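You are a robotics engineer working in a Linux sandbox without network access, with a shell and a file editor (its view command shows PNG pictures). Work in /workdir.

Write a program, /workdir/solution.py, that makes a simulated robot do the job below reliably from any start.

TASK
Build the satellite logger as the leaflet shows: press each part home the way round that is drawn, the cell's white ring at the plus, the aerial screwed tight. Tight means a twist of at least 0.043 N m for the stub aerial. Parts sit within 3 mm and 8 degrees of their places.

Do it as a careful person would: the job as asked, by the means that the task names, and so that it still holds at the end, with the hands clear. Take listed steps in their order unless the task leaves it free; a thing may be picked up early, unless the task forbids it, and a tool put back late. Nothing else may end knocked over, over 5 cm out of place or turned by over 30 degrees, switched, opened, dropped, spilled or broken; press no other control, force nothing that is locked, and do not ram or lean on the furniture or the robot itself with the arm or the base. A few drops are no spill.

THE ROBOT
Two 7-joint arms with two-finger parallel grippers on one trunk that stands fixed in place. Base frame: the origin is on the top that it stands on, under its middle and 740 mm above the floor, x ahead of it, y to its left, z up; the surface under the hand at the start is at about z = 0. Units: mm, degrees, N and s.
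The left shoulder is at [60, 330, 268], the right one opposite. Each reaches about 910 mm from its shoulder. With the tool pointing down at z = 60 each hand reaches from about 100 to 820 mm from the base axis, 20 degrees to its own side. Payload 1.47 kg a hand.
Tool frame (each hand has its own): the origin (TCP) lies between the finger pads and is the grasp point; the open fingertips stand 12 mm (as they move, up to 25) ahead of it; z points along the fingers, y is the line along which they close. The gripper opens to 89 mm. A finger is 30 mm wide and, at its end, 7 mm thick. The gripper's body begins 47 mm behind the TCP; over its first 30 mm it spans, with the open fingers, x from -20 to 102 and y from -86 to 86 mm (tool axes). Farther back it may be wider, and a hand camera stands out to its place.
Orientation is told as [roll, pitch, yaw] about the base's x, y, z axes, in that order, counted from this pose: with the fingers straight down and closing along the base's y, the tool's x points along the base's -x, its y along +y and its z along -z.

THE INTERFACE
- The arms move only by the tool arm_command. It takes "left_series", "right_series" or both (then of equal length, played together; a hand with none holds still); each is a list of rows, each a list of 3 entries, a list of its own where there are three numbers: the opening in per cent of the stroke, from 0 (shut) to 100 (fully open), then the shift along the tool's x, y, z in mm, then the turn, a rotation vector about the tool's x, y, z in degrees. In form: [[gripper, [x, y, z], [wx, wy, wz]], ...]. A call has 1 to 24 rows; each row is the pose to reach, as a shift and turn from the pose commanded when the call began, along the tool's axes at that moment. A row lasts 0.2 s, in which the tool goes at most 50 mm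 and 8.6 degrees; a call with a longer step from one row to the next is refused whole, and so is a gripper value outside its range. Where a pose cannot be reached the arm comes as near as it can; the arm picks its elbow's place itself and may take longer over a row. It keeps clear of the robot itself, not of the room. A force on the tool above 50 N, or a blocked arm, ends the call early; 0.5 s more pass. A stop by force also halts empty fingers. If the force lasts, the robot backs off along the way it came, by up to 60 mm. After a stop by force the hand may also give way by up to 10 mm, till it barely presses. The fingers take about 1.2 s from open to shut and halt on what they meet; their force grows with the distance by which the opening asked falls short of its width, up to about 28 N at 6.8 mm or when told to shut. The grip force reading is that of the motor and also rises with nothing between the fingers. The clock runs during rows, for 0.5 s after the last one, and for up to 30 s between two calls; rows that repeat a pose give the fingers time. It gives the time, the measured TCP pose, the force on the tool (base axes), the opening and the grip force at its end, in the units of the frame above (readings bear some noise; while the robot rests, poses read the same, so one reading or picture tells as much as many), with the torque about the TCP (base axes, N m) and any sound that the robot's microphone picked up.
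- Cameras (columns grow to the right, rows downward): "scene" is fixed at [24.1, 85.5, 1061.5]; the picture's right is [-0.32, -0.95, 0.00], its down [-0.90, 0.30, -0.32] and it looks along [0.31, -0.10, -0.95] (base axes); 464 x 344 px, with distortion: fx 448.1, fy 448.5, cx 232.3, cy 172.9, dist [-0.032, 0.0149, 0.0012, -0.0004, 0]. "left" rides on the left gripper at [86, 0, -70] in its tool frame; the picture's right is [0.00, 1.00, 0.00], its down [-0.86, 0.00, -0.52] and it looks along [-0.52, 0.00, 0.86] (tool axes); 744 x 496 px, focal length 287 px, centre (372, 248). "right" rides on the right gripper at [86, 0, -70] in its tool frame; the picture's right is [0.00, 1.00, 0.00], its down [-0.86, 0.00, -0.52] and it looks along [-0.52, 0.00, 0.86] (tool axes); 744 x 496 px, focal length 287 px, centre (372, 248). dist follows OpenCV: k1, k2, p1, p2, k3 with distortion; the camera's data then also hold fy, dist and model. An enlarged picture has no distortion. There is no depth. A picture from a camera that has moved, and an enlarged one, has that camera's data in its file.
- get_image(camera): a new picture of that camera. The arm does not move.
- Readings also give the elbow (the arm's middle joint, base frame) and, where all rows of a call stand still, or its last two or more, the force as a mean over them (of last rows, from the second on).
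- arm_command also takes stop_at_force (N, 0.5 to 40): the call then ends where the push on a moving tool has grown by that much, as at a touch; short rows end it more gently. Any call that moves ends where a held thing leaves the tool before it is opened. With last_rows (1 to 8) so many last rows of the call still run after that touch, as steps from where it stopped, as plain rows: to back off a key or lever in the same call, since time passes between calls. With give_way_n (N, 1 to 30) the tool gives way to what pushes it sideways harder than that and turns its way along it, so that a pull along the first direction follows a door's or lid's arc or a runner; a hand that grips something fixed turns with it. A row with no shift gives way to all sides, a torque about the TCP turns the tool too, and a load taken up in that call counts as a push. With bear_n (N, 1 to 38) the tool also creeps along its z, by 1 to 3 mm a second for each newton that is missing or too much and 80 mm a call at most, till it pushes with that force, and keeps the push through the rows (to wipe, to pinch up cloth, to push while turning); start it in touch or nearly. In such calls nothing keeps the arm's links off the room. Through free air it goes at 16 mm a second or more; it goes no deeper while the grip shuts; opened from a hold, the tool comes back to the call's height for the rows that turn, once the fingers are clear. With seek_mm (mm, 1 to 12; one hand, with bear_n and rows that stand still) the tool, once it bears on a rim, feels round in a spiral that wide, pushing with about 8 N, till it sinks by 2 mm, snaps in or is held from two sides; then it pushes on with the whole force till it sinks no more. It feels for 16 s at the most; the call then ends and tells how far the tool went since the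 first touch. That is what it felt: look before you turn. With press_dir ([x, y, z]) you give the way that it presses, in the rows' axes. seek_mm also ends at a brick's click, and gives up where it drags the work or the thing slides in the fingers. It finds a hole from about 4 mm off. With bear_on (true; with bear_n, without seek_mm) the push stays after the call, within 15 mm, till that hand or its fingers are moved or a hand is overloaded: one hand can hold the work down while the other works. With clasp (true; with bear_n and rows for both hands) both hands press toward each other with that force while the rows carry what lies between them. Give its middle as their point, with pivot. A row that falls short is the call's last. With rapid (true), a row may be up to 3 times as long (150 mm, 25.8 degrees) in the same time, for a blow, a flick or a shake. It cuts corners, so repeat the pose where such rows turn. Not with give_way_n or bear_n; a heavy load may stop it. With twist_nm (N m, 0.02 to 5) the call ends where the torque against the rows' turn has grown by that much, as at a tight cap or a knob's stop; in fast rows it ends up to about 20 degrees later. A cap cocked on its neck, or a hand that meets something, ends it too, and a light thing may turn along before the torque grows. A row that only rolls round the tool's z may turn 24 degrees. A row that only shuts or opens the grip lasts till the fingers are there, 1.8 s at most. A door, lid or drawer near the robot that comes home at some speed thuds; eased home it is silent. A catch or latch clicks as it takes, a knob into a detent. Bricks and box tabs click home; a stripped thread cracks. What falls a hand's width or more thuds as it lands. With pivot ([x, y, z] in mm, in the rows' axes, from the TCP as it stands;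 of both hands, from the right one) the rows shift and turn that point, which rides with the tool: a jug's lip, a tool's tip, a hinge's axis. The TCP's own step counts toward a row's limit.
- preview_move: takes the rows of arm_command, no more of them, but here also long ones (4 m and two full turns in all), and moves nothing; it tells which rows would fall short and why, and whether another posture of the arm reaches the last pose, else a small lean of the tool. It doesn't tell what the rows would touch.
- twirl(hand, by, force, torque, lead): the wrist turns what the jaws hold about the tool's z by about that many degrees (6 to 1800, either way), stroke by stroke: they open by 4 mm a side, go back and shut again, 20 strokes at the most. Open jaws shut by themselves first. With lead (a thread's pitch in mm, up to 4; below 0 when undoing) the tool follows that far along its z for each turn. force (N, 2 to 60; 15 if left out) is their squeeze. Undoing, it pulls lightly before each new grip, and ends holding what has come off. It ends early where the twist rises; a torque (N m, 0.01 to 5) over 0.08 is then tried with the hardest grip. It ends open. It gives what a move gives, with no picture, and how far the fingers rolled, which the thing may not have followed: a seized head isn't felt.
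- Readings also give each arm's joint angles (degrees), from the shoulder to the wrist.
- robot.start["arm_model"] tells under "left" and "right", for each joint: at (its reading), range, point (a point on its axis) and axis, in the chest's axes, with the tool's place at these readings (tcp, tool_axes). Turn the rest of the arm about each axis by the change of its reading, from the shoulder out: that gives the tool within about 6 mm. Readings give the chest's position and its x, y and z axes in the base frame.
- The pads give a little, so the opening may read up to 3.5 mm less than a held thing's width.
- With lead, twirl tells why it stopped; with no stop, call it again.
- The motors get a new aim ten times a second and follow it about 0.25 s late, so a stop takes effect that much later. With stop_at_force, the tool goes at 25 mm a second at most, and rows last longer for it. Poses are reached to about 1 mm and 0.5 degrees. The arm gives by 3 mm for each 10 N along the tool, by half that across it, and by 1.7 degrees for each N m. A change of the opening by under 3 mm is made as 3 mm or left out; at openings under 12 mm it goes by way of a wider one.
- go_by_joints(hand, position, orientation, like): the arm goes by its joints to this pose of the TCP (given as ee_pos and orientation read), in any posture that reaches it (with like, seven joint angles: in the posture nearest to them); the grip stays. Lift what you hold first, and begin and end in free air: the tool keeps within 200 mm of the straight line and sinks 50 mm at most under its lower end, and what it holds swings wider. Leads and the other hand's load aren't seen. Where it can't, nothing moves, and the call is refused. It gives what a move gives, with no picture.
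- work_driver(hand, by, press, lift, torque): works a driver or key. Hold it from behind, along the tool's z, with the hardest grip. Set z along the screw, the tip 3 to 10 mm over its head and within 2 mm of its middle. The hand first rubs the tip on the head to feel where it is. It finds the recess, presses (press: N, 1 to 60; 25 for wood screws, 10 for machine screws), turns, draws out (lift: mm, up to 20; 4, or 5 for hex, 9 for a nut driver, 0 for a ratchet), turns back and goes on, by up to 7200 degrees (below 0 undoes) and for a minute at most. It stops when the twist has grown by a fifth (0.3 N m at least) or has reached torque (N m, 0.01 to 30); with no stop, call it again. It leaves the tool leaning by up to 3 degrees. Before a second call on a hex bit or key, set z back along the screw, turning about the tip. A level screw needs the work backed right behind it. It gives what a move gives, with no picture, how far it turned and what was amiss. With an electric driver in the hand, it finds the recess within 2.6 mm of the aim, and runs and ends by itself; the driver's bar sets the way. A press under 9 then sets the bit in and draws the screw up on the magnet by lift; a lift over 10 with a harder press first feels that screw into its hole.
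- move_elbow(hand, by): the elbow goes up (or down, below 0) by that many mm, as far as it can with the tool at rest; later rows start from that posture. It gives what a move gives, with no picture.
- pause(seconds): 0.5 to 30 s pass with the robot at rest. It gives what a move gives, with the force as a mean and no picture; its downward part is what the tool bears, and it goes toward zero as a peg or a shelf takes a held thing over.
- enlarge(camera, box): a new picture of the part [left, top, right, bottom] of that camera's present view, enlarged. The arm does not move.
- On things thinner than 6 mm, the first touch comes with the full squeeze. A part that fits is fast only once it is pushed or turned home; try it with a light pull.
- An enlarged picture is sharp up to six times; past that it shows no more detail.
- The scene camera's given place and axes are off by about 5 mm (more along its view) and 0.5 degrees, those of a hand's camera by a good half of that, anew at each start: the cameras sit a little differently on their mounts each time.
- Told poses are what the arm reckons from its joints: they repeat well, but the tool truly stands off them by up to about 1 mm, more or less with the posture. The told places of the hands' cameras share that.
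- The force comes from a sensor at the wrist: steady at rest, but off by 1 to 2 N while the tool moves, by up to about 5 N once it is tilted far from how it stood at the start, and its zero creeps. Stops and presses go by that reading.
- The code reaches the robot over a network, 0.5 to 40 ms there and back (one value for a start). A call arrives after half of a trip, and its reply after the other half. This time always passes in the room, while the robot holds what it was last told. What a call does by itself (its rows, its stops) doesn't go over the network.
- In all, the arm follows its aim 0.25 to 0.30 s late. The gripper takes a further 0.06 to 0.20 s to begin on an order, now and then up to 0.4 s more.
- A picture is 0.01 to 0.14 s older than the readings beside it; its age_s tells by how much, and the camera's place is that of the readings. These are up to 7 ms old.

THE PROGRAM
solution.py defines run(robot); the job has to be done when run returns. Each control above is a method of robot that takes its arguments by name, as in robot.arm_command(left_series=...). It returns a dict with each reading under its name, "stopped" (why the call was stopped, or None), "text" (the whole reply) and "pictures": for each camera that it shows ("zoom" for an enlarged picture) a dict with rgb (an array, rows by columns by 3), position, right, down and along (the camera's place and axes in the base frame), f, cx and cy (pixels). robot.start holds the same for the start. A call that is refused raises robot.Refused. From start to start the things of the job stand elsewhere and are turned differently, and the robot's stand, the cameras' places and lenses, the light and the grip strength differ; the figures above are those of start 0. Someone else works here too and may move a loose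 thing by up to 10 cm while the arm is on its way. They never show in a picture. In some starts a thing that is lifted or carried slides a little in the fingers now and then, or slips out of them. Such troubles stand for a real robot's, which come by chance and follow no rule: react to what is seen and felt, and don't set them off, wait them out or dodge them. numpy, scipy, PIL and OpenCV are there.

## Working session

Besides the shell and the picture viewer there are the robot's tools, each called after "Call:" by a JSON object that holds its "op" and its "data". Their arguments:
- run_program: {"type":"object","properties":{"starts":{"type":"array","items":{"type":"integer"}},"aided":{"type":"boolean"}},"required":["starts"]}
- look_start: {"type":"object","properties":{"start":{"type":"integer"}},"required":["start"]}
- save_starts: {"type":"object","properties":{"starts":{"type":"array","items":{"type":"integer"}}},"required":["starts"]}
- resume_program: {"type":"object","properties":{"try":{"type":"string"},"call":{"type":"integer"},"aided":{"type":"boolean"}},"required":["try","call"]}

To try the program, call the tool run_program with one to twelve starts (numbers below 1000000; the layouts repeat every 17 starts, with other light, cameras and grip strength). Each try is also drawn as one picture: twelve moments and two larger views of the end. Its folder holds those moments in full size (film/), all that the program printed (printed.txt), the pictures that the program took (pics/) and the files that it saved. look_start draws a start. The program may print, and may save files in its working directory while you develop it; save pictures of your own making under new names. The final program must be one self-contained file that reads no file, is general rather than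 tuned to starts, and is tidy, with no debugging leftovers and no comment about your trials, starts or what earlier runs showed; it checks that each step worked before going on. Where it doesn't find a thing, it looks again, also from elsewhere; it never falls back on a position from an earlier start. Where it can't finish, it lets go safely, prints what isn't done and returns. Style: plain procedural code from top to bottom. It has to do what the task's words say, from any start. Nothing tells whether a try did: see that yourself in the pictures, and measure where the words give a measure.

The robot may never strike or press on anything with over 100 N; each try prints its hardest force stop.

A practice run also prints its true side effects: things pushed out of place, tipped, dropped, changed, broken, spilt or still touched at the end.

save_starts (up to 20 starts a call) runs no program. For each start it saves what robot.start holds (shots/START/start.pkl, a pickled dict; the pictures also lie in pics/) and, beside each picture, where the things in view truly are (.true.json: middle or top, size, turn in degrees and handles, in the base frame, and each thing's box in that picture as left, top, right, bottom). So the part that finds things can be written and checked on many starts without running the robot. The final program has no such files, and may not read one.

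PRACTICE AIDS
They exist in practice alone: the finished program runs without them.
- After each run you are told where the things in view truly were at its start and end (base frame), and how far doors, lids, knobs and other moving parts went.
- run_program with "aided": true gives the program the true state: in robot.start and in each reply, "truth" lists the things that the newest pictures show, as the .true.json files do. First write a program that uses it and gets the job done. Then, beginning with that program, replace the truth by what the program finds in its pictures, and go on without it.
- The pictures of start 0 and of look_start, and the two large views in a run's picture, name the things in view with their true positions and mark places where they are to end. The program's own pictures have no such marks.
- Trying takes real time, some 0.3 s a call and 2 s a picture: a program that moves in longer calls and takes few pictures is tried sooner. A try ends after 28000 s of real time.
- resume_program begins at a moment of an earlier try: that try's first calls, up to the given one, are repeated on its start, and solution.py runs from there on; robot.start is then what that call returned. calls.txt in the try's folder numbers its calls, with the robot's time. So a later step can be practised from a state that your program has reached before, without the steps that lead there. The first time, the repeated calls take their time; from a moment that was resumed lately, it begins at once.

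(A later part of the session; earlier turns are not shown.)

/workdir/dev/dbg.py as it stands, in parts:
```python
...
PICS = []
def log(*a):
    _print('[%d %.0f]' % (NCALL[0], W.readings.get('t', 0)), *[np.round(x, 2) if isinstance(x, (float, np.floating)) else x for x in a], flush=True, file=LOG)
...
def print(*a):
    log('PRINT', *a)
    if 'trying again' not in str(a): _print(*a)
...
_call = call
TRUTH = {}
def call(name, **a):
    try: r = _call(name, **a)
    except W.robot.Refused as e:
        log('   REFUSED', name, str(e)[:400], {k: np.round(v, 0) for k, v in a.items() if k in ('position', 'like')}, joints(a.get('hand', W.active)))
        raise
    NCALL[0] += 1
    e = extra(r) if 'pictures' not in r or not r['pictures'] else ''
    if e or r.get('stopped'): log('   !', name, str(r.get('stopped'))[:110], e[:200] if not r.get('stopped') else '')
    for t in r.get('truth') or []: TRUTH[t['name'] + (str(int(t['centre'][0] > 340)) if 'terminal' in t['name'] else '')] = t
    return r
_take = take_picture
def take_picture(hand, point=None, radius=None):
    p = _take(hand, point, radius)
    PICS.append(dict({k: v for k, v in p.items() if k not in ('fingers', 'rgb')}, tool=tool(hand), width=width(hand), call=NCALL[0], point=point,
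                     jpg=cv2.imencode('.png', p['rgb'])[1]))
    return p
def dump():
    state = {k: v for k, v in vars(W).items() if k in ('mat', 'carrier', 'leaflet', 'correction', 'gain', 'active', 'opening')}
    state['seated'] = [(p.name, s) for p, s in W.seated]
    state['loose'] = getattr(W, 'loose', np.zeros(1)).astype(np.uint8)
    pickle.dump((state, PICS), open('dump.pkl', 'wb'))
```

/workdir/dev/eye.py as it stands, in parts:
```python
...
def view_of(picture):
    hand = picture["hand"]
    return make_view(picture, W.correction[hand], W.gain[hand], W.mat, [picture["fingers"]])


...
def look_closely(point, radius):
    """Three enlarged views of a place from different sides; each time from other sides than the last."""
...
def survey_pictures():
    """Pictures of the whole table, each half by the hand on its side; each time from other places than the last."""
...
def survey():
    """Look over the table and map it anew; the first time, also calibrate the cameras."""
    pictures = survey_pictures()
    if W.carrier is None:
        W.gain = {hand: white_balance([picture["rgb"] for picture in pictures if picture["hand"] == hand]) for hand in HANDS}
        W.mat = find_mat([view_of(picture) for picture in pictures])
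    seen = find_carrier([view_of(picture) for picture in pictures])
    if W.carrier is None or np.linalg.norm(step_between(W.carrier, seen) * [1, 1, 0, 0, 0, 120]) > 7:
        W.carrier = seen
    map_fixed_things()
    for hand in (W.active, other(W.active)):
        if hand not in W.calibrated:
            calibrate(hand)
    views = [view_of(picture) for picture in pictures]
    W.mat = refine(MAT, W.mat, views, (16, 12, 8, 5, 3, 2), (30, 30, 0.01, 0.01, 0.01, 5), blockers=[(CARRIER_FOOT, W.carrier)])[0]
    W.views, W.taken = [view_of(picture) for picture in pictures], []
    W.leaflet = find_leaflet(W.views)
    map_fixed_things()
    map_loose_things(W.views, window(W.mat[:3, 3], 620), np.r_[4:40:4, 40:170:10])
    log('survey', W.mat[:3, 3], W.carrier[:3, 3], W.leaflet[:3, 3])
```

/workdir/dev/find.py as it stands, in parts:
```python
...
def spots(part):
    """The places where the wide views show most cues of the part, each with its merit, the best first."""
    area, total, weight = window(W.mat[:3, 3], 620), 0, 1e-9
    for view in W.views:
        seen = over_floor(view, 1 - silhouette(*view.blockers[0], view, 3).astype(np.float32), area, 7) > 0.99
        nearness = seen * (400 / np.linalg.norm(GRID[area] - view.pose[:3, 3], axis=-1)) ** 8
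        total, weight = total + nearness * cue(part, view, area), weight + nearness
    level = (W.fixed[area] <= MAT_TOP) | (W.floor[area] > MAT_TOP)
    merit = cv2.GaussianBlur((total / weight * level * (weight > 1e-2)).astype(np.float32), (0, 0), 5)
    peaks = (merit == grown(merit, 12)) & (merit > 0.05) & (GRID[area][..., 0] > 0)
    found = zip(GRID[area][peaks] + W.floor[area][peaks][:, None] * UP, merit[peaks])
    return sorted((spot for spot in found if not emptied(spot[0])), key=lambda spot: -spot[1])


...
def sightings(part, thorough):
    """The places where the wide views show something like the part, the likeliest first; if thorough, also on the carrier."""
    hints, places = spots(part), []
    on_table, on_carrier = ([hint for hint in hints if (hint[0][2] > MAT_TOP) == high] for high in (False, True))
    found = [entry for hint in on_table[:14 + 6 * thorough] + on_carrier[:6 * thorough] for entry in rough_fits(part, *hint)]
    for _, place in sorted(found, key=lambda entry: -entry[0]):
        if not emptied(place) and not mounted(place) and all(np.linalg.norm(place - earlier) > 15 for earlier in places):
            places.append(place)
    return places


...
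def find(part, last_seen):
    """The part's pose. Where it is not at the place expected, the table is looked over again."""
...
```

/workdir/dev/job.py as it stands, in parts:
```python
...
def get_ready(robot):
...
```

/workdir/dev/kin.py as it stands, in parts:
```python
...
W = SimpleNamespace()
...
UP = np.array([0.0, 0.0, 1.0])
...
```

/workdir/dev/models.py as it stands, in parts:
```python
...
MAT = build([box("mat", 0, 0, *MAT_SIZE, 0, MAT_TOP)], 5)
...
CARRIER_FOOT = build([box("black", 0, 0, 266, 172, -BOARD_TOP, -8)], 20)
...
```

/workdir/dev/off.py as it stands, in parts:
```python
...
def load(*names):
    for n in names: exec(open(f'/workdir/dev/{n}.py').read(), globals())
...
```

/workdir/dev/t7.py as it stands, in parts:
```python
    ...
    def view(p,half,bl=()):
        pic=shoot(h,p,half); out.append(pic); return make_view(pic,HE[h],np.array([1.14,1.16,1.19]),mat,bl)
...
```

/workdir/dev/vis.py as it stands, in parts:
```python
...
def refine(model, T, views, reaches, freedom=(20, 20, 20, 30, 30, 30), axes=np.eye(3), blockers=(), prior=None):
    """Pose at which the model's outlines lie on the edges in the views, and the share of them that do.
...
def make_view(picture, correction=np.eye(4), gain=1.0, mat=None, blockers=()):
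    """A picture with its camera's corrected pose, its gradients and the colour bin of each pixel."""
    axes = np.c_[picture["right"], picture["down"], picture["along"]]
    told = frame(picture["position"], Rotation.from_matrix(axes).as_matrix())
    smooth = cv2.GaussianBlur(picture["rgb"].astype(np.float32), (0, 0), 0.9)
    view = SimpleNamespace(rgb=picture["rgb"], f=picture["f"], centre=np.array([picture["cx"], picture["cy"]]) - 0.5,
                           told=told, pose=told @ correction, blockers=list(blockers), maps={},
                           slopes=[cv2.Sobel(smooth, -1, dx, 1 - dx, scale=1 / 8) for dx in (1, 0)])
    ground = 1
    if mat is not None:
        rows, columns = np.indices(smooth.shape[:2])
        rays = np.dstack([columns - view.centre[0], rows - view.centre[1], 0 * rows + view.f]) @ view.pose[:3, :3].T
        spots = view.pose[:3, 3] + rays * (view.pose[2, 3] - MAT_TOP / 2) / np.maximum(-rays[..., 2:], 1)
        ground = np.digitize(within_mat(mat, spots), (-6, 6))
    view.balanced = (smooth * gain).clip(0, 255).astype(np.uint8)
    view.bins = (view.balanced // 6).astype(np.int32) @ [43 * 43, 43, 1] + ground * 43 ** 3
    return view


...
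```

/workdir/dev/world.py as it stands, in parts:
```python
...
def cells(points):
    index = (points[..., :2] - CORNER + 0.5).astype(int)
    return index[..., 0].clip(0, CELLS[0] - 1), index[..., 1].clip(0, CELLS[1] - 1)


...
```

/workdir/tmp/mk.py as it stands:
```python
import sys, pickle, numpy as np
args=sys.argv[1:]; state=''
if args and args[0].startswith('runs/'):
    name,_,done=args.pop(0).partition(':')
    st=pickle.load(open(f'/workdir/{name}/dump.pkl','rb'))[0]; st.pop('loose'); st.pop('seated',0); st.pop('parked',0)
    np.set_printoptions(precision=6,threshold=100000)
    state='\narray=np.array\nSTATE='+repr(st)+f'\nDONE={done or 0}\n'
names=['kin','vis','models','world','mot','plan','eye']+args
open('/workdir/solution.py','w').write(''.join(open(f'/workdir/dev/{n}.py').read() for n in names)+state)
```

```bash
cd /workdir && python3 - <<'E'
s=open('dev/eye.py').read()
s=s.replace('''    pictures = survey_pictures()
    if W.carrier is None:''','''    pictures, W.views, W.taken = survey_pictures(), [], []
    if W.carrier is None:''')
s=s.replace('''    views = [view_of(picture) for picture in pictures]
    W.mat = refine(MAT, W.mat, views, (16, 12, 8, 5, 3, 2), (30, 30, 0.01, 0.01, 0.01, 5), blockers=[(CARRIER_FOOT, W.carrier)])[0]
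    W.views, W.taken = [view_of(picture) for picture in pictures], []
''','''    W.mat = refine(MAT, W.mat, [view_of(picture) for picture in pictures], (16, 12, 8, 5, 3, 2), (30, 30, 0.01, 0.01, 0.01, 5),
                   blockers=[(CARRIER_FOOT, W.carrier)])[0]
    W.views = [view_of(picture) for picture in pictures]
''')
open('dev/eye.py','w').write(s)
s=open('dev/vis.py').read()
s=s.replace("view.bins = (view.balanced // 6).astype(np.int32) @ [43 * 43, 43, 1] + ground * 43 ** 3","view.bins = (view.balanced // 6 @ np.array([43 * 43, 43, 1]) + ground * 43 ** 3).astype(np.int32)")
open('dev/vis.py','w').write(s)
s=open('dev/find.py').read()
s=s.replace('''    for _, place in sorted(found, key=lambda entry: -entry[0]):
        if not emptied''','''    for view in W.views:
        view.maps.clear()
    for _, place in sorted(found, key=lambda entry: -entry[0]):
        if not emptied''')
open('dev/find.py','w').write(s)
s=open('dev/dbg.py').read()
s=s.replace("    for t in r.get('truth') or []: TRUTH[t['name'] + (str(int(t['centre'][0] > 340)) if 'terminal' in t['name'] else '')] = t\n",
"    LAST[:] = r.get('truth') or LAST\n")
s=s.replace("TRUTH = {}","LAST = []").replace("point=point,","point=point, truth=[t for t in LAST if 'shirt' not in t['name']], label=getattr(W, 'label', None),")
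s=s.replace("def dump():\n","def dump():\n    import resource, os\n    log('memory', resource.getrusage(resource.RUSAGE_SELF).ru_maxrss // 1024, 'cpu', time.process_time(), os.cpu_count())\n")
s=s.replace("state['loose'] = getattr(W, 'loose', np.zeros(1)).astype(np.uint8)","state['loose'] = getattr(W, 'loose', np.zeros(1)).astype(np.uint8)")
open('dev/dbg.py','w').write(s)
E
cat > dev/t14.py <<'E'

def short(n): return ([k for k in ('controller','display','receiver','sensor','memory','radio','charg','encoder','terminal','knob','aerial','cell') if k in n] or [''])[0].replace('charg','charger')
def run(robot):
    try:
        get_ready(robot)
        things = []
        for p in PICS:
            for t in p['truth']:
                if short(t['name']) and not any(t['name'] == u['name'] and np.linalg.norm(np.subtract(t['centre'], u['centre'])) < 20 for u in things): things.append(t)
        log('things', len(things))
        things.sort(key=lambda t: -t['centre'][1])
        for t in things:
            W.label, W.looks = t, []
            place = np.array(t['centre']) + [2, -2, 0]
            ground = np.r_[place[:2], W.floor[cells(place)]]
            for _ in range(3):
                try:
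                    look_closely(ground + 10 * UP, 50)
                    break
                except Trouble as e:
                    log('PRINT', t['name'], e)
    finally:
        dump()
E
python3 tmp/mk.py find dbg job t14 && python3 -c "import solution" && rm -f log.txt; python3 - <<'E'
import json
t=json.load(open('/workdir/shots/19/pics/000_scene.true.json')); print((t if isinstance(t,list) else t['things'])[:4])
E
```

```text
[{'name': 'carrier board', 'centre': [347.0, 23.0, 29.0], 'size': [264.0, 170.0, 43.0], 'yaw': 7.0, 'tilt': 0, 'foot_top_z': [8.0, 51.0], 'box': [215, 112, 294, 223]}, {'name': 'logger controller', 'centre': [86.0, 170.0, 6.0], 'size': [21.0, 53.0, 12.0], 'yaw': -120.0, 'tilt': 0, 'foot_top_z': [0.0, 13.0], 'box': [176, 263, 195, 286]}, {'name': 'logger display', 'centre': [253.0, 277.0, 18.0], 'size': [35.0, 33.0, 11.0], 'yaw': -90.0, 'tilt': 0, 'foot_top_z': [12.0, 23.0], 'box': [137, 192, 153, 207]}, {'name': 'satellite receiver', 'centre': [179.0, 352.0, 8.0], 'size': [28.0, 34.0, 16.0], 'yaw': 63.0, 'tilt': 0, 'foot_top_z': [0.0, 16.0], 'box': [103, 221, 121, 239]}]
```

Call:
{"op": "run_program", "data": {"starts": [34,35,36,37,38,39], "aided": true}}

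```text
start 34: the program ran to its end; ended at 193 s after 152 calls; force stops 0; side effects: none; picture: runs/035_start34/film.png
truly, at the start (base frame, mm): carrier board middle [308.0, -68.0, 29.0], turned -90.0 degrees; logger controller middle [189.0, 85.0, 6.0], turned 179.0 degrees; logger display middle [253.0, 177.0, 18.0], turned -90.0 degrees; satellite receiver middle [202.0, 298.0, 16.0], turned -24.0 degrees; motion sensor middle [333.0, 107.0, 18.0], turned -90.0 degrees; memory module middle [149.0, -5.0, 6.0], turned -66.0 degrees; radio module middle [272.0, 291.0, 15.0], turned 1.0 degrees; charging module middle [363.0, -449.0, 14.0], turned 110.0 degrees; menu encoder middle [206.0, -354.0, 16.0], turned 129.0 degrees; screw terminal middle [447.0, -217.0, 15.0], turned -85.0 degrees; screw terminal middle [232.0, -256.0, 15.0], turned 12.0 degrees; menu knob middle [278.0, -327.0, 16.0], turned 32.0 degrees; stub aerial middle [323.0, -383.0, 36.0], turned -90.0 degrees; logger cell middle [367.0, -337.0, 17.0], turned -177.0 degrees; logger work board middle [338.0, -68.0, 9.0], turned -90.0 degrees; leaflet middle [608.0, -62.0, 133.0], turned -89.0 degrees
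truly, at the end (base frame, mm): carrier board middle [308.0, -68.0, 29.0], turned -90.0 degrees; logger controller middle [189.0, 85.0, 6.0], turned 179.0 degrees; logger display middle [253.0, 177.0, 18.0], turned -90.0 degrees; satellite receiver middle [202.0, 298.0, 16.0], turned -24.0 degrees; motion sensor middle [333.0, 107.0, 18.0], turned -90.0 degrees; memory module middle [149.0, -5.0, 6.0], turned -66.0 degrees; radio module middle [272.0, 291.0, 15.0], turned 1.0 degrees; charging module middle [363.0, -449.0, 14.0], turned 110.0 degrees; menu encoder middle [206.0, -354.0, 16.0], turned 129.0 degrees; screw terminal middle [447.0, -217.0, 15.0], turned -85.0 degrees; screw terminal middle [232.0, -256.0, 15.0], turned 12.0 degrees; menu knob middle [278.0, -327.0, 16.0], turned 32.0 degrees; stub aerial middle [323.0, -383.0, 36.0], turned -90.0 degrees; logger cell middle [367.0, -337.0, 17.0], turned -177.0 degrees; blue work t-shirt middle [351.0, -577.0, 44.0], its own corners (two of the hem, then the upper outer ends) [[342.0, -483.0, 3.0], [370.0, -588.0, 2.0], [221.0, -496.0, 12.0], [410.0, -508.0, 1.0]], the middle of its top edge [318.0, -687.0, 5.0], 12% lying open

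start 35: the program ran to its end; ended at 170 s after 141 calls; force stops 0; side effects: none; picture: runs/035_start35/film.png
truly, at the start (base frame, mm): carrier board middle [308.0, 32.0, 29.0], turned -90.0 degrees; logger controller middle [326.0, 398.0, 14.0], turned -155.0 degrees; logger display middle [253.0, 277.0, 18.0], turned -90.0 degrees; satellite receiver middle [170.0, 130.0, 8.0], turned 47.0 degrees; motion sensor middle [333.0, 207.0, 18.0], turned -90.0 degrees; memory module middle [208.0, 199.0, 14.0], turned 90.0 degrees; radio module middle [382.0, 295.0, 15.0], turned 144.0 degrees; charging module middle [177.0, -79.0, 6.0], turned -143.0 degrees; menu encoder middle [314.0, -249.0, 16.0], turned -91.0 degrees; screw terminal middle [476.0, -66.0, 15.0], turned -60.0 degrees; screw terminal middle [206.0, -294.0, 15.0], turned 121.0 degrees; menu knob middle [388.0, -286.0, 16.0], turned 94.0 degrees; stub aerial middle [323.0, -283.0, 36.0], turned -90.0 degrees; logger cell middle [441.0, -208.0, 17.0], turned -98.0 degrees; leaflet middle [620.0, 123.0, 133.0], turned -90.0 degrees; logger work board middle [338.0, 32.0, 9.0], turned -90.0 degrees
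truly, at the end (base frame, mm): carrier board middle [308.0, 32.0, 29.0], turned -90.0 degrees; logger controller middle [326.0, 398.0, 14.0], turned -155.0 degrees; logger display middle [253.0, 277.0, 18.0], turned -90.0 degrees; satellite receiver middle [170.0, 130.0, 8.0], turned 47.0 degrees; motion sensor middle [333.0, 207.0, 18.0], turned -90.0 degrees; memory module middle [208.0, 199.0, 14.0], turned 90.0 degrees; radio module middle [382.0, 295.0, 15.0], turned 144.0 degrees; charging module middle [177.0, -79.0, 6.0], turned -143.0 degrees; menu encoder middle [314.0, -249.0, 16.0], turned -91.0 degrees; screw terminal middle [476.0, -66.0, 15.0], turned -60.0 degrees; screw terminal middle [206.0, -294.0, 15.0], turned 121.0 degrees; menu knob middle [388.0, -286.0, 16.0], turned 94.0 degrees; stub aerial middle [323.0, -283.0, 36.0], turned -90.0 degrees; logger cell middle [441.0, -208.0, 17.0], turned -98.0 degrees; blue work t-shirt middle [351.0, -477.0, 44.0], its own corners (two of the hem, then the upper outer ends) [[343.0, -383.0, 3.0], [370.0, -488.0, 2.0], [222.0, -396.0, 12.0], [410.0, -408.0, 1.0]], the middle of its top edge [319.0, -587.0, 5.0], 12% lying open; logger work board middle [338.0, 32.0, 9.0], turned -90.0 degrees

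start 36: the program ran to its end; ended at 174 s after 143 calls; force stops 0; side effects: none; picture: runs/035_start36/film.png
truly, at the start (base frame, mm): carrier board middle [347.0, 23.0, 29.0], turned 7.0 degrees; logger display middle [253.0, 277.0, 18.0], turned -90.0 degrees; satellite receiver middle [179.0, 352.0, 8.0], turned 63.0 degrees; motion sensor middle [333.0, 207.0, 18.0], turned -90.0 degrees; memory module middle [381.0, 303.0, 14.0], turned 110.0 degrees; radio module middle [356.0, 367.0, 14.0], turned -145.0 degrees; menu encoder middle [174.0, -31.0, 8.0], turned -179.0 degrees; screw terminal middle [380.0, 162.0, 15.0], turned -121.0 degrees; screw terminal middle [377.0, -264.0, 15.0], turned -13.0 degrees; stub aerial middle [323.0, -283.0, 36.0], turned -90.0 degrees; logger cell middle [394.0, -193.0, 21.0], turned -90.0 degrees; logger work board middle [338.0, 32.0, 9.0], turned -90.0 degrees; leaflet middle [621.0, 18.0, 133.0], turned -89.0 degrees
truly, at the end (base frame, mm): carrier board middle [347.0, 23.0, 29.0], turned 7.0 degrees; logger controller middle [86.0, 170.0, 6.0], turned -120.0 degrees; logger display middle [253.0, 277.0, 18.0], turned -90.0 degrees; satellite receiver middle [179.0, 352.0, 8.0], turned 63.0 degrees; motion sensor middle [333.0, 207.0, 18.0], turned -90.0 degrees; memory module middle [381.0, 303.0, 14.0], turned 110.0 degrees; radio module middle [356.0, 367.0, 14.0], turned -145.0 degrees; charging module middle [167.0, -316.0, 6.0], turned 34.0 degrees; menu encoder middle [174.0, -31.0, 8.0], turned -179.0 degrees; screw terminal middle [380.0, 162.0, 15.0], turned -121.0 degrees; screw terminal middle [377.0, -264.0, 15.0], turned -13.0 degrees; menu knob middle [115.0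, -252.0, 8.0], turned -158.0 degrees; stub aerial middle [323.0, -283.0, 36.0], turned -90.0 degrees; logger cell middle [394.0, -193.0, 21.0], turned -90.0 degrees; blue work t-shirt middle [351.0, -477.0, 44.0], its own corners (two of the hem, then the upper outer ends) [[343.0, -383.0, 3.0], [370.0, -488.0, 2.0], [222.0, -396.0, 12.0], [410.0, -408.0, 1.0]], the middle of its top edge [319.0, -587.0, 5.0], 12% lying open

start 37: the program ran to its end; ended at 186 s after 148 calls; force stops 0; side effects: none; picture: runs/035_start37/film.png
truly, at the start (base frame, mm): carrier board middle [326.0, -60.0, 29.0], turned 100.0 degrees; logger controller middle [341.0, 212.0, 14.0], turned -130.0 degrees; logger display middle [253.0, 177.0, 18.0], turned -90.0 degrees; satellite receiver middle [333.0, 303.0, 16.0], turned -164.0 degrees; motion sensor middle [333.0, 107.0, 18.0], turned -90.0 degrees; memory module middle [160.0, 138.0, 6.0], turned 26.0 degrees; radio module middle [204.0, 235.0, 15.0], turned -87.0 degrees; charging module middle [418.0, -374.0, 14.0], turned -159.0 degrees; menu encoder middle [371.0, -381.0, 16.0], turned 6.0 degrees; screw terminal middle [427.0, -245.0, 15.0], turned 140.0 degrees; screw terminal middle [217.0, -445.0, 15.0], turned 2.0 degrees; menu knob middle [325.0, -351.0, 16.0], turned 166.0 degrees; stub aerial middle [323.0, -383.0, 36.0], turned -90.0 degrees; logger cell middle [348.0, -305.0, 17.0], turned -54.0 degrees; leaflet middle [608.0, -143.0, 133.0], turned -90.0 degrees; logger work board middle [338.0, -68.0, 9.0], turned -90.0 degrees
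truly, at the end (base frame, mm): carrier board middle [326.0, -60.0, 29.0], turned 100.0 degrees; logger controller middle [341.0, 212.0, 14.0], turned -130.0 degrees; logger display middle [253.0, 177.0, 18.0], turned -90.0 degrees; satellite receiver middle [333.0, 303.0, 16.0], turned -164.0 degrees; motion sensor middle [333.0, 107.0, 18.0], turned -90.0 degrees; memory module middle [160.0, 138.0, 6.0], turned 26.0 degrees; radio module middle [204.0, 235.0, 15.0], turned -87.0 degrees; charging module middle [418.0, -374.0, 14.0], turned -159.0 degrees; menu encoder middle [371.0, -381.0, 16.0], turned 6.0 degrees; screw terminal middle [427.0, -245.0, 15.0], turned 140.0 degrees; screw terminal middle [217.0, -445.0, 15.0], turned 2.0 degrees; menu knob middle [325.0, -351.0, 16.0], turned 166.0 degrees; stub aerial middle [323.0, -383.0, 36.0], turned -90.0 degrees; logger cell middle [348.0, -305.0, 17.0], turned -54.0 degrees; blue work t-shirt middle [351.0, -577.0, 44.0], its own corners (two of the hem, then the upper outer ends) [[343.0, -483.0, 3.0], [370.0, -588.0, 2.0], [222.0, -496.0, 12.0], [410.0, -508.0, 1.0]], the middle of its top edge [319.0, -687.0, 5.0], 12% lying open

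start 38: the program ran to its end; ended at 192 s after 155 calls; force stops 0; side effects: none; picture: runs/035_start38/film.png
truly, at the start (base frame, mm): carrier board middle [358.0, -22.0, 29.0], turned 176.0 degrees; logger controller middle [60.0, 192.0, 6.0], turned 9.0 degrees; logger display middle [253.0, 177.0, 18.0], turned -90.0 degrees; satellite receiver middle [211.0, 120.0, 16.0], turned -166.0 degrees; motion sensor middle [333.0, 107.0, 18.0], turned -90.0 degrees; memory module middle [385.0, 263.0, 14.0], turned -47.0 degrees; radio module middle [280.0, 299.0, 15.0], turned 48.0 degrees; charging module middle [146.0, -132.0, 6.0], turned -149.0 degrees; menu encoder middle [148.0, -182.0, 13.0], turned -178.0 degrees; screw terminal middle [454.0, -235.0, 15.0], turned 121.0 degrees; screw terminal middle [259.0, -375.0, 15.0], turned 66.0 degrees; menu knob middle [225.0, -448.0, 16.0], turned 32.0 degrees; stub aerial middle [323.0, -383.0, 36.0], turned -90.0 degrees; logger cell middle [394.0, -293.0, 21.0], turned -90.0 degrees; leaflet middle [619.0, -78.0, 133.0], turned -89.0 degrees; logger work board middle [338.0, -68.0, 9.0], turned -90.0 degrees
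truly, at the end (base frame, mm): carrier board middle [358.0, -22.0, 29.0], turned 176.0 degrees; logger controller middle [60.0, 192.0, 6.0], turned 9.0 degrees; logger display middle [253.0, 177.0, 18.0], turned -90.0 degrees; satellite receiver middle [211.0, 120.0, 16.0], turned -166.0 degrees; motion sensor middle [333.0, 107.0, 18.0], turned -90.0 degrees; memory module middle [385.0, 263.0, 14.0], turned -47.0 degrees; radio module middle [280.0, 299.0, 15.0], turned 48.0 degrees; charging module middle [146.0, -132.0, 6.0], turned -149.0 degrees; menu encoder middle [148.0, -182.0, 13.0], turned -178.0 degrees; screw terminal middle [454.0, -235.0, 15.0], turned 121.0 degrees; screw terminal middle [259.0, -375.0, 15.0], turned 66.0 degrees; menu knob middle [225.0, -448.0, 16.0], turned 32.0 degrees; stub aerial middle [323.0, -383.0, 36.0], turned -90.0 degrees; logger cell middle [394.0, -293.0, 21.0], turned -90.0 degrees; blue work t-shirt middle [351.0, -577.0, 44.0], its own corners (two of the hem, then the upper outer ends) [[343.0, -483.0, 3.0], [370.0, -588.0, 2.0], [222.0, -496.0, 12.0], [410.0, -508.0, 1.0]], the middle of its top edge [319.0, -687.0, 5.0], 12% lying open

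start 39: the program ran to its end; ended at 171 s after 139 calls; force stops 0; side effects: none; picture: runs/035_start39/film.png
truly, at the start (base frame, mm): carrier board middle [308.0, -68.0, 29.0], turned -90.0 degrees; logger controller middle [203.0, 105.0, 14.0], turned -132.0 degrees; logger display middle [253.0, 177.0, 18.0], turned -90.0 degrees; satellite receiver middle [227.0, 299.0, 16.0], turned 109.0 degrees; motion sensor middle [333.0, 107.0, 18.0], turned -90.0 degrees; memory module middle [119.0, -40.0, 6.0], turned -125.0 degrees; radio module middle [292.0, 253.0, 15.0], turned -172.0 degrees; charging module middle [428.0, -346.0, 14.0], turned -104.0 degrees; menu encoder middle [218.0, -269.0, 16.0], turned 162.0 degrees; screw terminal middle [474.0, -92.0, 15.0], turned 126.0 degrees; screw terminal middle [245.0, -329.0, 15.0], turned 92.0 degrees; menu knob middle [402.0, -385.0, 16.0], turned -36.0 degrees; stub aerial middle [323.0, -383.0, 36.0], turned -90.0 degrees; logger cell middle [394.0, -293.0, 21.0], turned -90.0 degrees; logger work board middle [338.0, -68.0, 9.0], turned -90.0 degrees; leaflet middle [613.0, -20.0, 133.0], turned -93.0 degrees
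truly, at the end (base frame, mm): carrier board middle [308.0, -68.0, 29.0], turned -90.0 degrees; logger controller middle [203.0, 105.0, 14.0], turned -132.0 degrees; logger display middle [253.0, 177.0, 18.0], turned -90.0 degrees; satellite receiver middle [227.0, 299.0, 16.0], turned 109.0 degrees; motion sensor middle [333.0, 107.0, 18.0], turned -90.0 degrees; memory module middle [119.0, -40.0, 6.0], turned -125.0 degrees; radio module middle [292.0, 253.0, 15.0], turned -172.0 degrees; charging module middle [428.0, -346.0, 14.0], turned -104.0 degrees; menu encoder middle [218.0, -269.0, 16.0], turned 162.0 degrees; screw terminal middle [245.0, -329.0, 15.0], turned 92.0 degrees; menu knob middle [402.0, -385.0, 16.0], turned -36.0 degrees; stub aerial middle [323.0, -383.0, 36.0], turned -90.0 degrees; logger cell middle [394.0, -293.0, 21.0], turned -90.0 degrees; blue work t-shirt middle [351.0, -577.0, 44.0], its own corners (two of the hem, then the upper outer ends) [[343.0, -483.0, 3.0], [370.0, -588.0, 2.0], [222.0, -496.0, 12.0], [410.0, -508.0, 1.0]], the middle of its top edge [319.0, -687.0, 5.0], 12% lying open; logger work board middle [338.0, -68.0, 9.0], turned -90.0 degrees
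```

```bash
cd /workdir; grep -hE "memory [0-9]|things|PRINT|REFUSED" runs/035_start*/log.txt | cut -c1-200
```

```text
[41 65] things 13
[152 193] memory 504 cpu 24.31 2
[40 63] things 13
[141 170] memory 512 cpu 21.85 2
[40 62] things 13
[143 174] memory 504 cpu 24.41 2
[42 68] things 13
[148 186] memory 503 cpu 21.55 2
[41 64] things 13
[155 192] memory 505 cpu 22.92 2
[42 67] things 13
[139 171] memory 510 cpu 22.28 2
```

Call:
{"op": "run_program", "data": {"starts": [40,41,42,43,44,45], "aided": true}}

```text
start 40: the program ran to its end; ended at 172 s after 140 calls; force stops 0; side effects: none; picture: runs/036_start40/film.png
truly, at the start (base frame, mm): carrier board middle [308.0, 32.0, 29.0], turned -90.0 degrees; logger controller middle [259.0, 401.0, 14.0], turned 132.0 degrees; logger display middle [253.0, 277.0, 18.0], turned -90.0 degrees; satellite receiver middle [167.0, 161.0, 8.0], turned -18.0 degrees; motion sensor middle [333.0, 207.0, 18.0], turned -90.0 degrees; memory module middle [202.0, 352.0, 14.0], turned -89.0 degrees; radio module middle [389.0, 312.0, 15.0], turned 101.0 degrees; charging module middle [64.0, -187.0, 6.0], turned -148.0 degrees; menu encoder middle [274.0, -150.0, 19.0], turned 154.0 degrees; screw terminal middle [449.0, 54.0, 15.0], turned 104.0 degrees; screw terminal middle [157.0, -220.0, 7.0], turned 139.0 degrees; menu knob middle [124.0, -129.0, 8.0], turned -26.0 degrees; stub aerial middle [323.0, -283.0, 36.0], turned -90.0 degrees; logger cell middle [417.0, -240.0, 17.0], turned -147.0 degrees; leaflet middle [599.0, -23.0, 133.0], turned -90.0 degrees; logger work board middle [338.0, 32.0, 9.0], turned -90.0 degrees
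truly, at the end (base frame, mm): carrier board middle [308.0, 32.0, 29.0], turned -90.0 degrees; logger controller middle [259.0, 401.0, 14.0], turned 132.0 degrees; logger display middle [253.0, 277.0, 18.0], turned -90.0 degrees; satellite receiver middle [167.0, 161.0, 8.0], turned -18.0 degrees; motion sensor middle [333.0, 207.0, 18.0], turned -90.0 degrees; memory module middle [202.0, 352.0, 14.0], turned -89.0 degrees; radio module middle [389.0, 312.0, 15.0], turned 101.0 degrees; charging module middle [64.0, -187.0, 6.0], turned -148.0 degrees; menu encoder middle [274.0, -150.0, 19.0], turned 154.0 degrees; screw terminal middle [449.0, 54.0, 15.0], turned 104.0 degrees; screw terminal middle [157.0, -220.0, 7.0], turned 139.0 degrees; menu knob middle [124.0, -129.0, 8.0], turned -26.0 degrees; stub aerial middle [323.0, -283.0, 36.0], turned -90.0 degrees; logger cell middle [417.0, -240.0, 17.0], turned -147.0 degrees; blue work t-shirt middle [351.0, -477.0, 44.0], its own corners (two of the hem, then the upper outer ends) [[343.0, -383.0, 3.0], [370.0, -488.0, 2.0], [222.0, -396.0, 12.0], [410.0, -408.0, 1.0]], the middle of its top edge [319.0, -587.0, 5.0], 12% lying open; leaflet middle [599.0, -23.0, 133.0], turned -90.0 degrees

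start 41: the program ran to its end; ended at 176 s after 144 calls; force stops 0; side effects: none; picture: runs/036_start41/film.png
truly, at the start (base frame, mm): carrier board middle [308.0, -168.0, 29.0], turned -90.0 degrees; logger controller middle [87.0, 147.0, 6.0], turned -121.0 degrees; logger display middle [253.0, 77.0, 18.0], turned -90.0 degrees; satellite receiver middle [229.0, 169.0, 16.0], turned 60.0 degrees; motion sensor middle [333.0, 7.0, 18.0], turned -90.0 degrees; memory module middle [379.0, 90.0, 14.0], turned -136.0 degrees; radio module middle [352.0, 199.0, 15.0], turned 99.0 degrees; charging module middle [286.0, -546.0, 14.0], turned -56.0 degrees; menu encoder middle [329.0, -516.0, 16.0], turned 136.0 degrees; screw terminal middle [445.0, -248.0, 15.0], turned 171.0 degrees; screw terminal middle [147.0, -392.0, 7.0], turned 155.0 degrees; menu knob middle [190.0, -234.0, 8.0], turned 24.0 degrees; stub aerial middle [323.0, -483.0, 36.0], turned -90.0 degrees; logger cell middle [425.0, -450.0, 17.0], turned 112.0 degrees; leaflet middle [602.0, -115.0, 133.0], turned -89.0 degrees; logger work board middle [338.0, -168.0, 9.0], turned -90.0 degrees
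truly, at the end (base frame, mm): carrier board middle [308.0, -168.0, 29.0], turned -90.0 degrees; logger controller middle [87.0, 147.0, 6.0], turned -121.0 degrees; logger display middle [253.0, 77.0, 18.0], turned -90.0 degrees; satellite receiver middle [229.0, 169.0, 16.0], turned 60.0 degrees; motion sensor middle [333.0, 7.0, 18.0], turned -90.0 degrees; memory module middle [379.0, 90.0, 14.0], turned -136.0 degrees; radio module middle [352.0, 199.0, 15.0], turned 99.0 degrees; charging module middle [286.0, -546.0, 14.0], turned -56.0 degrees; menu encoder middle [329.0, -516.0, 16.0], turned 136.0 degrees; screw terminal middle [445.0, -248.0, 15.0], turned 171.0 degrees; screw terminal middle [147.0, -392.0, 7.0], turned 155.0 degrees; menu knob middle [190.0, -234.0, 8.0], turned 24.0 degrees; stub aerial middle [323.0, -483.0, 36.0], turned -90.0 degrees; logger cell middle [425.0, -450.0, 17.0], turned 112.0 degrees; blue work t-shirt middle [351.0, -677.0, 44.0], its own corners (two of the hem, then the upper outer ends) [[343.0, -583.0, 3.0], [370.0, -688.0, 2.0], [222.0, -596.0, 12.0], [410.0, -608.0, 1.0]], the middle of its top edge [319.0, -787.0, 5.0], 12% lying open; logger work board middle [338.0, -168.0, 9.0], turned -90.0 degrees

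start 42: the program ran to its end; ended at 203 s after 162 calls; force stops 0; side effects: none; picture: runs/036_start42/film.png
truly, at the start (base frame, mm): carrier board middle [258.0, 82.0, 29.0], turned -90.0 degrees; logger controller middle [73.0, 153.0, 6.0], turned 173.0 degrees; logger display middle [203.0, 327.0, 18.0], turned -90.0 degrees; satellite receiver middle [238.0, 386.0, 16.0], turned 178.0 degrees; motion sensor middle [283.0, 257.0, 18.0], turned -90.0 degrees; radio module middle [303.0, 439.0, 15.0], turned 5.0 degrees; charging module middle [143.0, -257.0, 6.0], turned -105.0 degrees; menu encoder middle [254.0, -148.0, 16.0], turned 17.0 degrees; screw terminal middle [399.0, 120.0, 15.0], turned 107.0 degrees; screw terminal middle [261.0, -267.0, 15.0], turned 105.0 degrees; menu knob middle [157.0, -116.0, 16.0], turned -153.0 degrees; stub aerial middle [273.0, -233.0, 36.0], turned -90.0 degrees; logger cell middle [334.0, -191.0, 19.0], turned -109.0 degrees; leaflet middle [542.0, 99.0, 133.0], turned -90.0 degrees; logger work board middle [288.0, 82.0, 9.0], turned -90.0 degrees
truly, at the end (base frame, mm): carrier board middle [258.0, 82.0, 29.0], turned -90.0 degrees; logger controller middle [73.0, 153.0, 6.0], turned 173.0 degrees; logger display middle [203.0, 327.0, 18.0], turned -90.0 degrees; satellite receiver middle [238.0, 386.0, 16.0], turned 178.0 degrees; motion sensor middle [283.0, 257.0, 18.0], turned -90.0 degrees; memory module middle [96.0, 440.0, 6.0], turned 70.0 degrees; radio module middle [303.0, 439.0, 15.0], turned 5.0 degrees; charging module middle [143.0, -257.0, 6.0], turned -105.0 degrees; menu encoder middle [254.0, -148.0, 16.0], turned 17.0 degrees; screw terminal middle [399.0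, 120.0, 15.0], turned 107.0 degrees; screw terminal middle [261.0, -267.0, 15.0], turned 105.0 degrees; menu knob middle [157.0, -116.0, 16.0], turned -153.0 degrees; stub aerial middle [273.0, -233.0, 36.0], turned -90.0 degrees; logger cell middle [334.0, -191.0, 19.0], turned -109.0 degrees; logger work board middle [288.0, 82.0, 9.0], turned -90.0 degrees; leaflet middle [542.0, 99.0, 133.0], turned -90.0 degrees

start 43: the program ran to its end; ended at 187 s after 154 calls; force stops 0; side effects: none; picture: runs/036_start43/film.png
truly, at the start (base frame, mm): carrier board middle [308.0, -68.0, 29.0], turned -90.0 degrees; logger controller middle [148.0, 27.0, 6.0], turned 72.0 degrees; logger display middle [253.0, 177.0, 18.0], turned -90.0 degrees; satellite receiver middle [216.0, 280.0, 16.0], turned -178.0 degrees; motion sensor middle [333.0, 107.0, 18.0], turned -90.0 degrees; memory module middle [209.0, 110.0, 14.0], turned -82.0 degrees; radio module middle [167.0, 215.0, 7.0], turned -47.0 degrees; charging module middle [132.0, -155.0, 6.0], turned 41.0 degrees; menu encoder middle [218.0, -269.0, 16.0], turned -67.0 degrees; screw terminal middle [473.0, -78.0, 15.0], turned -20.0 degrees; screw terminal middle [245.0, -440.0, 15.0], turned 42.0 degrees; menu knob middle [284.0, -445.0, 16.0], turned 31.0 degrees; stub aerial middle [323.0, -383.0, 36.0], turned -90.0 degrees; logger cell middle [422.0, -359.0, 17.0], turned -126.0 degrees; leaflet middle [601.0, -31.0, 133.0], turned -91.0 degrees; logger work board middle [338.0, -68.0, 9.0], turned -90.0 degrees
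truly, at the end (base frame, mm): carrier board middle [308.0, -68.0, 29.0], turned -90.0 degrees; logger controller middle [148.0, 27.0, 6.0], turned 72.0 degrees; logger display middle [253.0, 177.0, 18.0], turned -90.0 degrees; satellite receiver middle [216.0, 280.0, 16.0], turned -178.0 degrees; motion sensor middle [333.0, 107.0, 18.0], turned -90.0 degrees; memory module middle [209.0, 110.0, 14.0], turned -82.0 degrees; radio module middle [167.0, 215.0, 7.0], turned -47.0 degrees; charging module middle [132.0, -155.0, 6.0], turned 41.0 degrees; menu encoder middle [218.0, -269.0, 16.0], turned -67.0 degrees; screw terminal middle [473.0, -78.0, 15.0], turned -20.0 degrees; screw terminal middle [245.0, -440.0, 15.0], turned 42.0 degrees; menu knob middle [284.0, -445.0, 16.0], turned 31.0 degrees; stub aerial middle [323.0, -383.0, 36.0], turned -90.0 degrees; logger cell middle [422.0, -359.0, 17.0], turned -126.0 degrees; blue work t-shirt middle [351.0, -577.0, 44.0], its own corners (two of the hem, then the upper outer ends) [[343.0, -483.0, 3.0], [370.0, -588.0, 2.0], [222.0, -496.0, 12.0], [410.0, -508.0, 1.0]], the middle of its top edge [319.0, -687.0, 5.0], 12% lying open

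start 44: the program ran to its end; ended at 170 s after 141 calls; force stops 0; side effects: none; picture: runs/036_start44/film.png
truly, at the start (base frame, mm): carrier board middle [308.0, -18.0, 29.0], turned -90.0 degrees; logger controller middle [186.0, 229.0, 6.0], turned 20.0 degrees; logger display middle [253.0, 227.0, 18.0], turned -90.0 degrees; satellite receiver middle [170.0, 4.0, 8.0], turned -24.0 degrees; motion sensor middle [333.0, 157.0, 18.0], turned -90.0 degrees; radio module middle [302.0, 220.0, 15.0], turned -151.0 degrees; charging module middle [368.0, -243.0, 17.0], turned 171.0 degrees; menu encoder middle [268.0, -437.0, 16.0], turned 2.0 degrees; screw terminal middle [478.0, -140.0, 15.0], turned -49.0 degrees; screw terminal middle [380.0, -302.0, 15.0], turned -114.0 degrees; menu knob middle [93.0, -146.0, 8.0], turned 174.0 degrees; stub aerial middle [323.0, -333.0, 36.0], turned -90.0 degrees; logger cell middle [417.0, -311.0, 17.0], turned -103.0 degrees; logger work board middle [338.0, -18.0, 9.0], turned -90.0 degrees; leaflet middle [620.0, -32.0, 133.0], turned -88.0 degrees; blue work t-shirt middle [351.0, -527.0, 44.0], its own corners (two of the hem, then the upper outer ends) [[343.0, -433.0, 3.0], [370.0, -538.0, 2.0], [222.0, -446.0, 12.0], [410.0, -458.0, 1.0]], the middle of its top edge [319.0, -637.0, 5.0], 12% lying open
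truly, at the end (base frame, mm): carrier board middle [308.0, -18.0, 29.0], turned -90.0 degrees; logger controller middle [186.0, 229.0, 6.0], turned 20.0 degrees; logger display middle [253.0, 227.0, 18.0], turned -90.0 degrees; satellite receiver middle [170.0, 4.0, 8.0], turned -24.0 degrees; motion sensor middle [333.0, 157.0, 18.0], turned -90.0 degrees; memory module middle [86.0, 57.0, 6.0], turned -163.0 degrees; radio module middle [302.0, 220.0, 15.0], turned -151.0 degrees; charging module middle [368.0, -243.0, 17.0], turned 171.0 degrees; menu encoder middle [268.0, -437.0, 16.0], turned 2.0 degrees; screw terminal middle [478.0, -140.0, 15.0], turned -49.0 degrees; screw terminal middle [380.0, -302.0, 15.0], turned -114.0 degrees; menu knob middle [93.0, -146.0, 8.0], turned 174.0 degrees; stub aerial middle [323.0, -333.0, 36.0], turned -90.0 degrees; logger cell middle [417.0, -311.0, 17.0], turned -103.0 degrees; blue work t-shirt middle [351.0, -527.0, 44.0], its own corners (two of the hem, then the upper outer ends) [[343.0, -433.0, 3.0], [370.0, -538.0, 2.0], [222.0, -446.0, 12.0], [410.0, -458.0, 1.0]], the middle of its top edge [319.0, -637.0, 5.0], 12% lying open

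start 45: the program ran to its end; ended at 202 s after 154 calls; force stops 0; side effects: none; picture: runs/036_start45/film.png
truly, at the start (base frame, mm): carrier board middle [317.0, -101.0, 29.0], turned 8.0 degrees; logger controller middle [285.0, 246.0, 14.0], turned 30.0 degrees; logger display middle [253.0, 177.0, 18.0], turned -90.0 degrees; satellite receiver middle [343.0, 281.0, 16.0], turned 53.0 degrees; motion sensor middle [333.0, 107.0, 18.0], turned -90.0 degrees; memory module middle [135.0, -55.0, 6.0], turned 63.0 degrees; radio module middle [282.0, 37.0, 15.0], turned 16.0 degrees; charging module middle [206.0, -335.0, 14.0], turned -30.0 degrees; menu encoder middle [243.0, -267.0, 16.0], turned -12.0 degrees; screw terminal middle [330.0, 27.0, 15.0], turned -30.0 degrees; screw terminal middle [368.0, -474.0, 9.0], turned -176.0 degrees; menu knob middle [285.0, -302.0, 16.0], turned -115.0 degrees; stub aerial middle [323.0, -383.0, 36.0], turned -90.0 degrees; logger cell middle [445.0, -358.0, 17.0], turned 6.0 degrees; logger work board middle [338.0, -68.0, 9.0], turned -90.0 degrees; leaflet middle [606.0, -55.0, 133.0], turned -88.0 degrees
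truly, at the end (base frame, mm): carrier board middle [317.0, -101.0, 29.0], turned 8.0 degrees; logger controller middle [285.0, 246.0, 14.0], turned 30.0 degrees; logger display middle [253.0, 177.0, 18.0], turned -90.0 degrees; satellite receiver middle [343.0, 281.0, 16.0], turned 53.0 degrees; motion sensor middle [333.0, 107.0, 18.0], turned -90.0 degrees; memory module middle [135.0, -55.0, 6.0], turned 63.0 degrees; radio module middle [282.0, 37.0, 15.0], turned 16.0 degrees; charging module middle [206.0, -335.0, 14.0], turned -30.0 degrees; menu encoder middle [243.0, -267.0, 16.0], turned -12.0 degrees; screw terminal middle [330.0, 27.0, 15.0], turned -30.0 degrees; screw terminal middle [368.0, -474.0, 9.0], turned -176.0 degrees; menu knob middle [285.0, -302.0, 16.0], turned -115.0 degrees; stub aerial middle [323.0, -383.0, 36.0], turned -90.0 degrees; logger cell middle [445.0, -358.0, 17.0], turned 6.0 degrees; blue work t-shirt middle [351.0, -577.0, 44.0], its own corners (two of the hem, then the upper outer ends) [[343.0, -483.0, 2.0], [370.0, -588.0, 2.0], [222.0, -496.0, 12.0], [410.0, -508.0, 1.0]], the middle of its top edge [319.0, -687.0, 5.0], 12% lying open; leaflet middle [606.0, -55.0, 133.0], turned -88.0 degrees
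```

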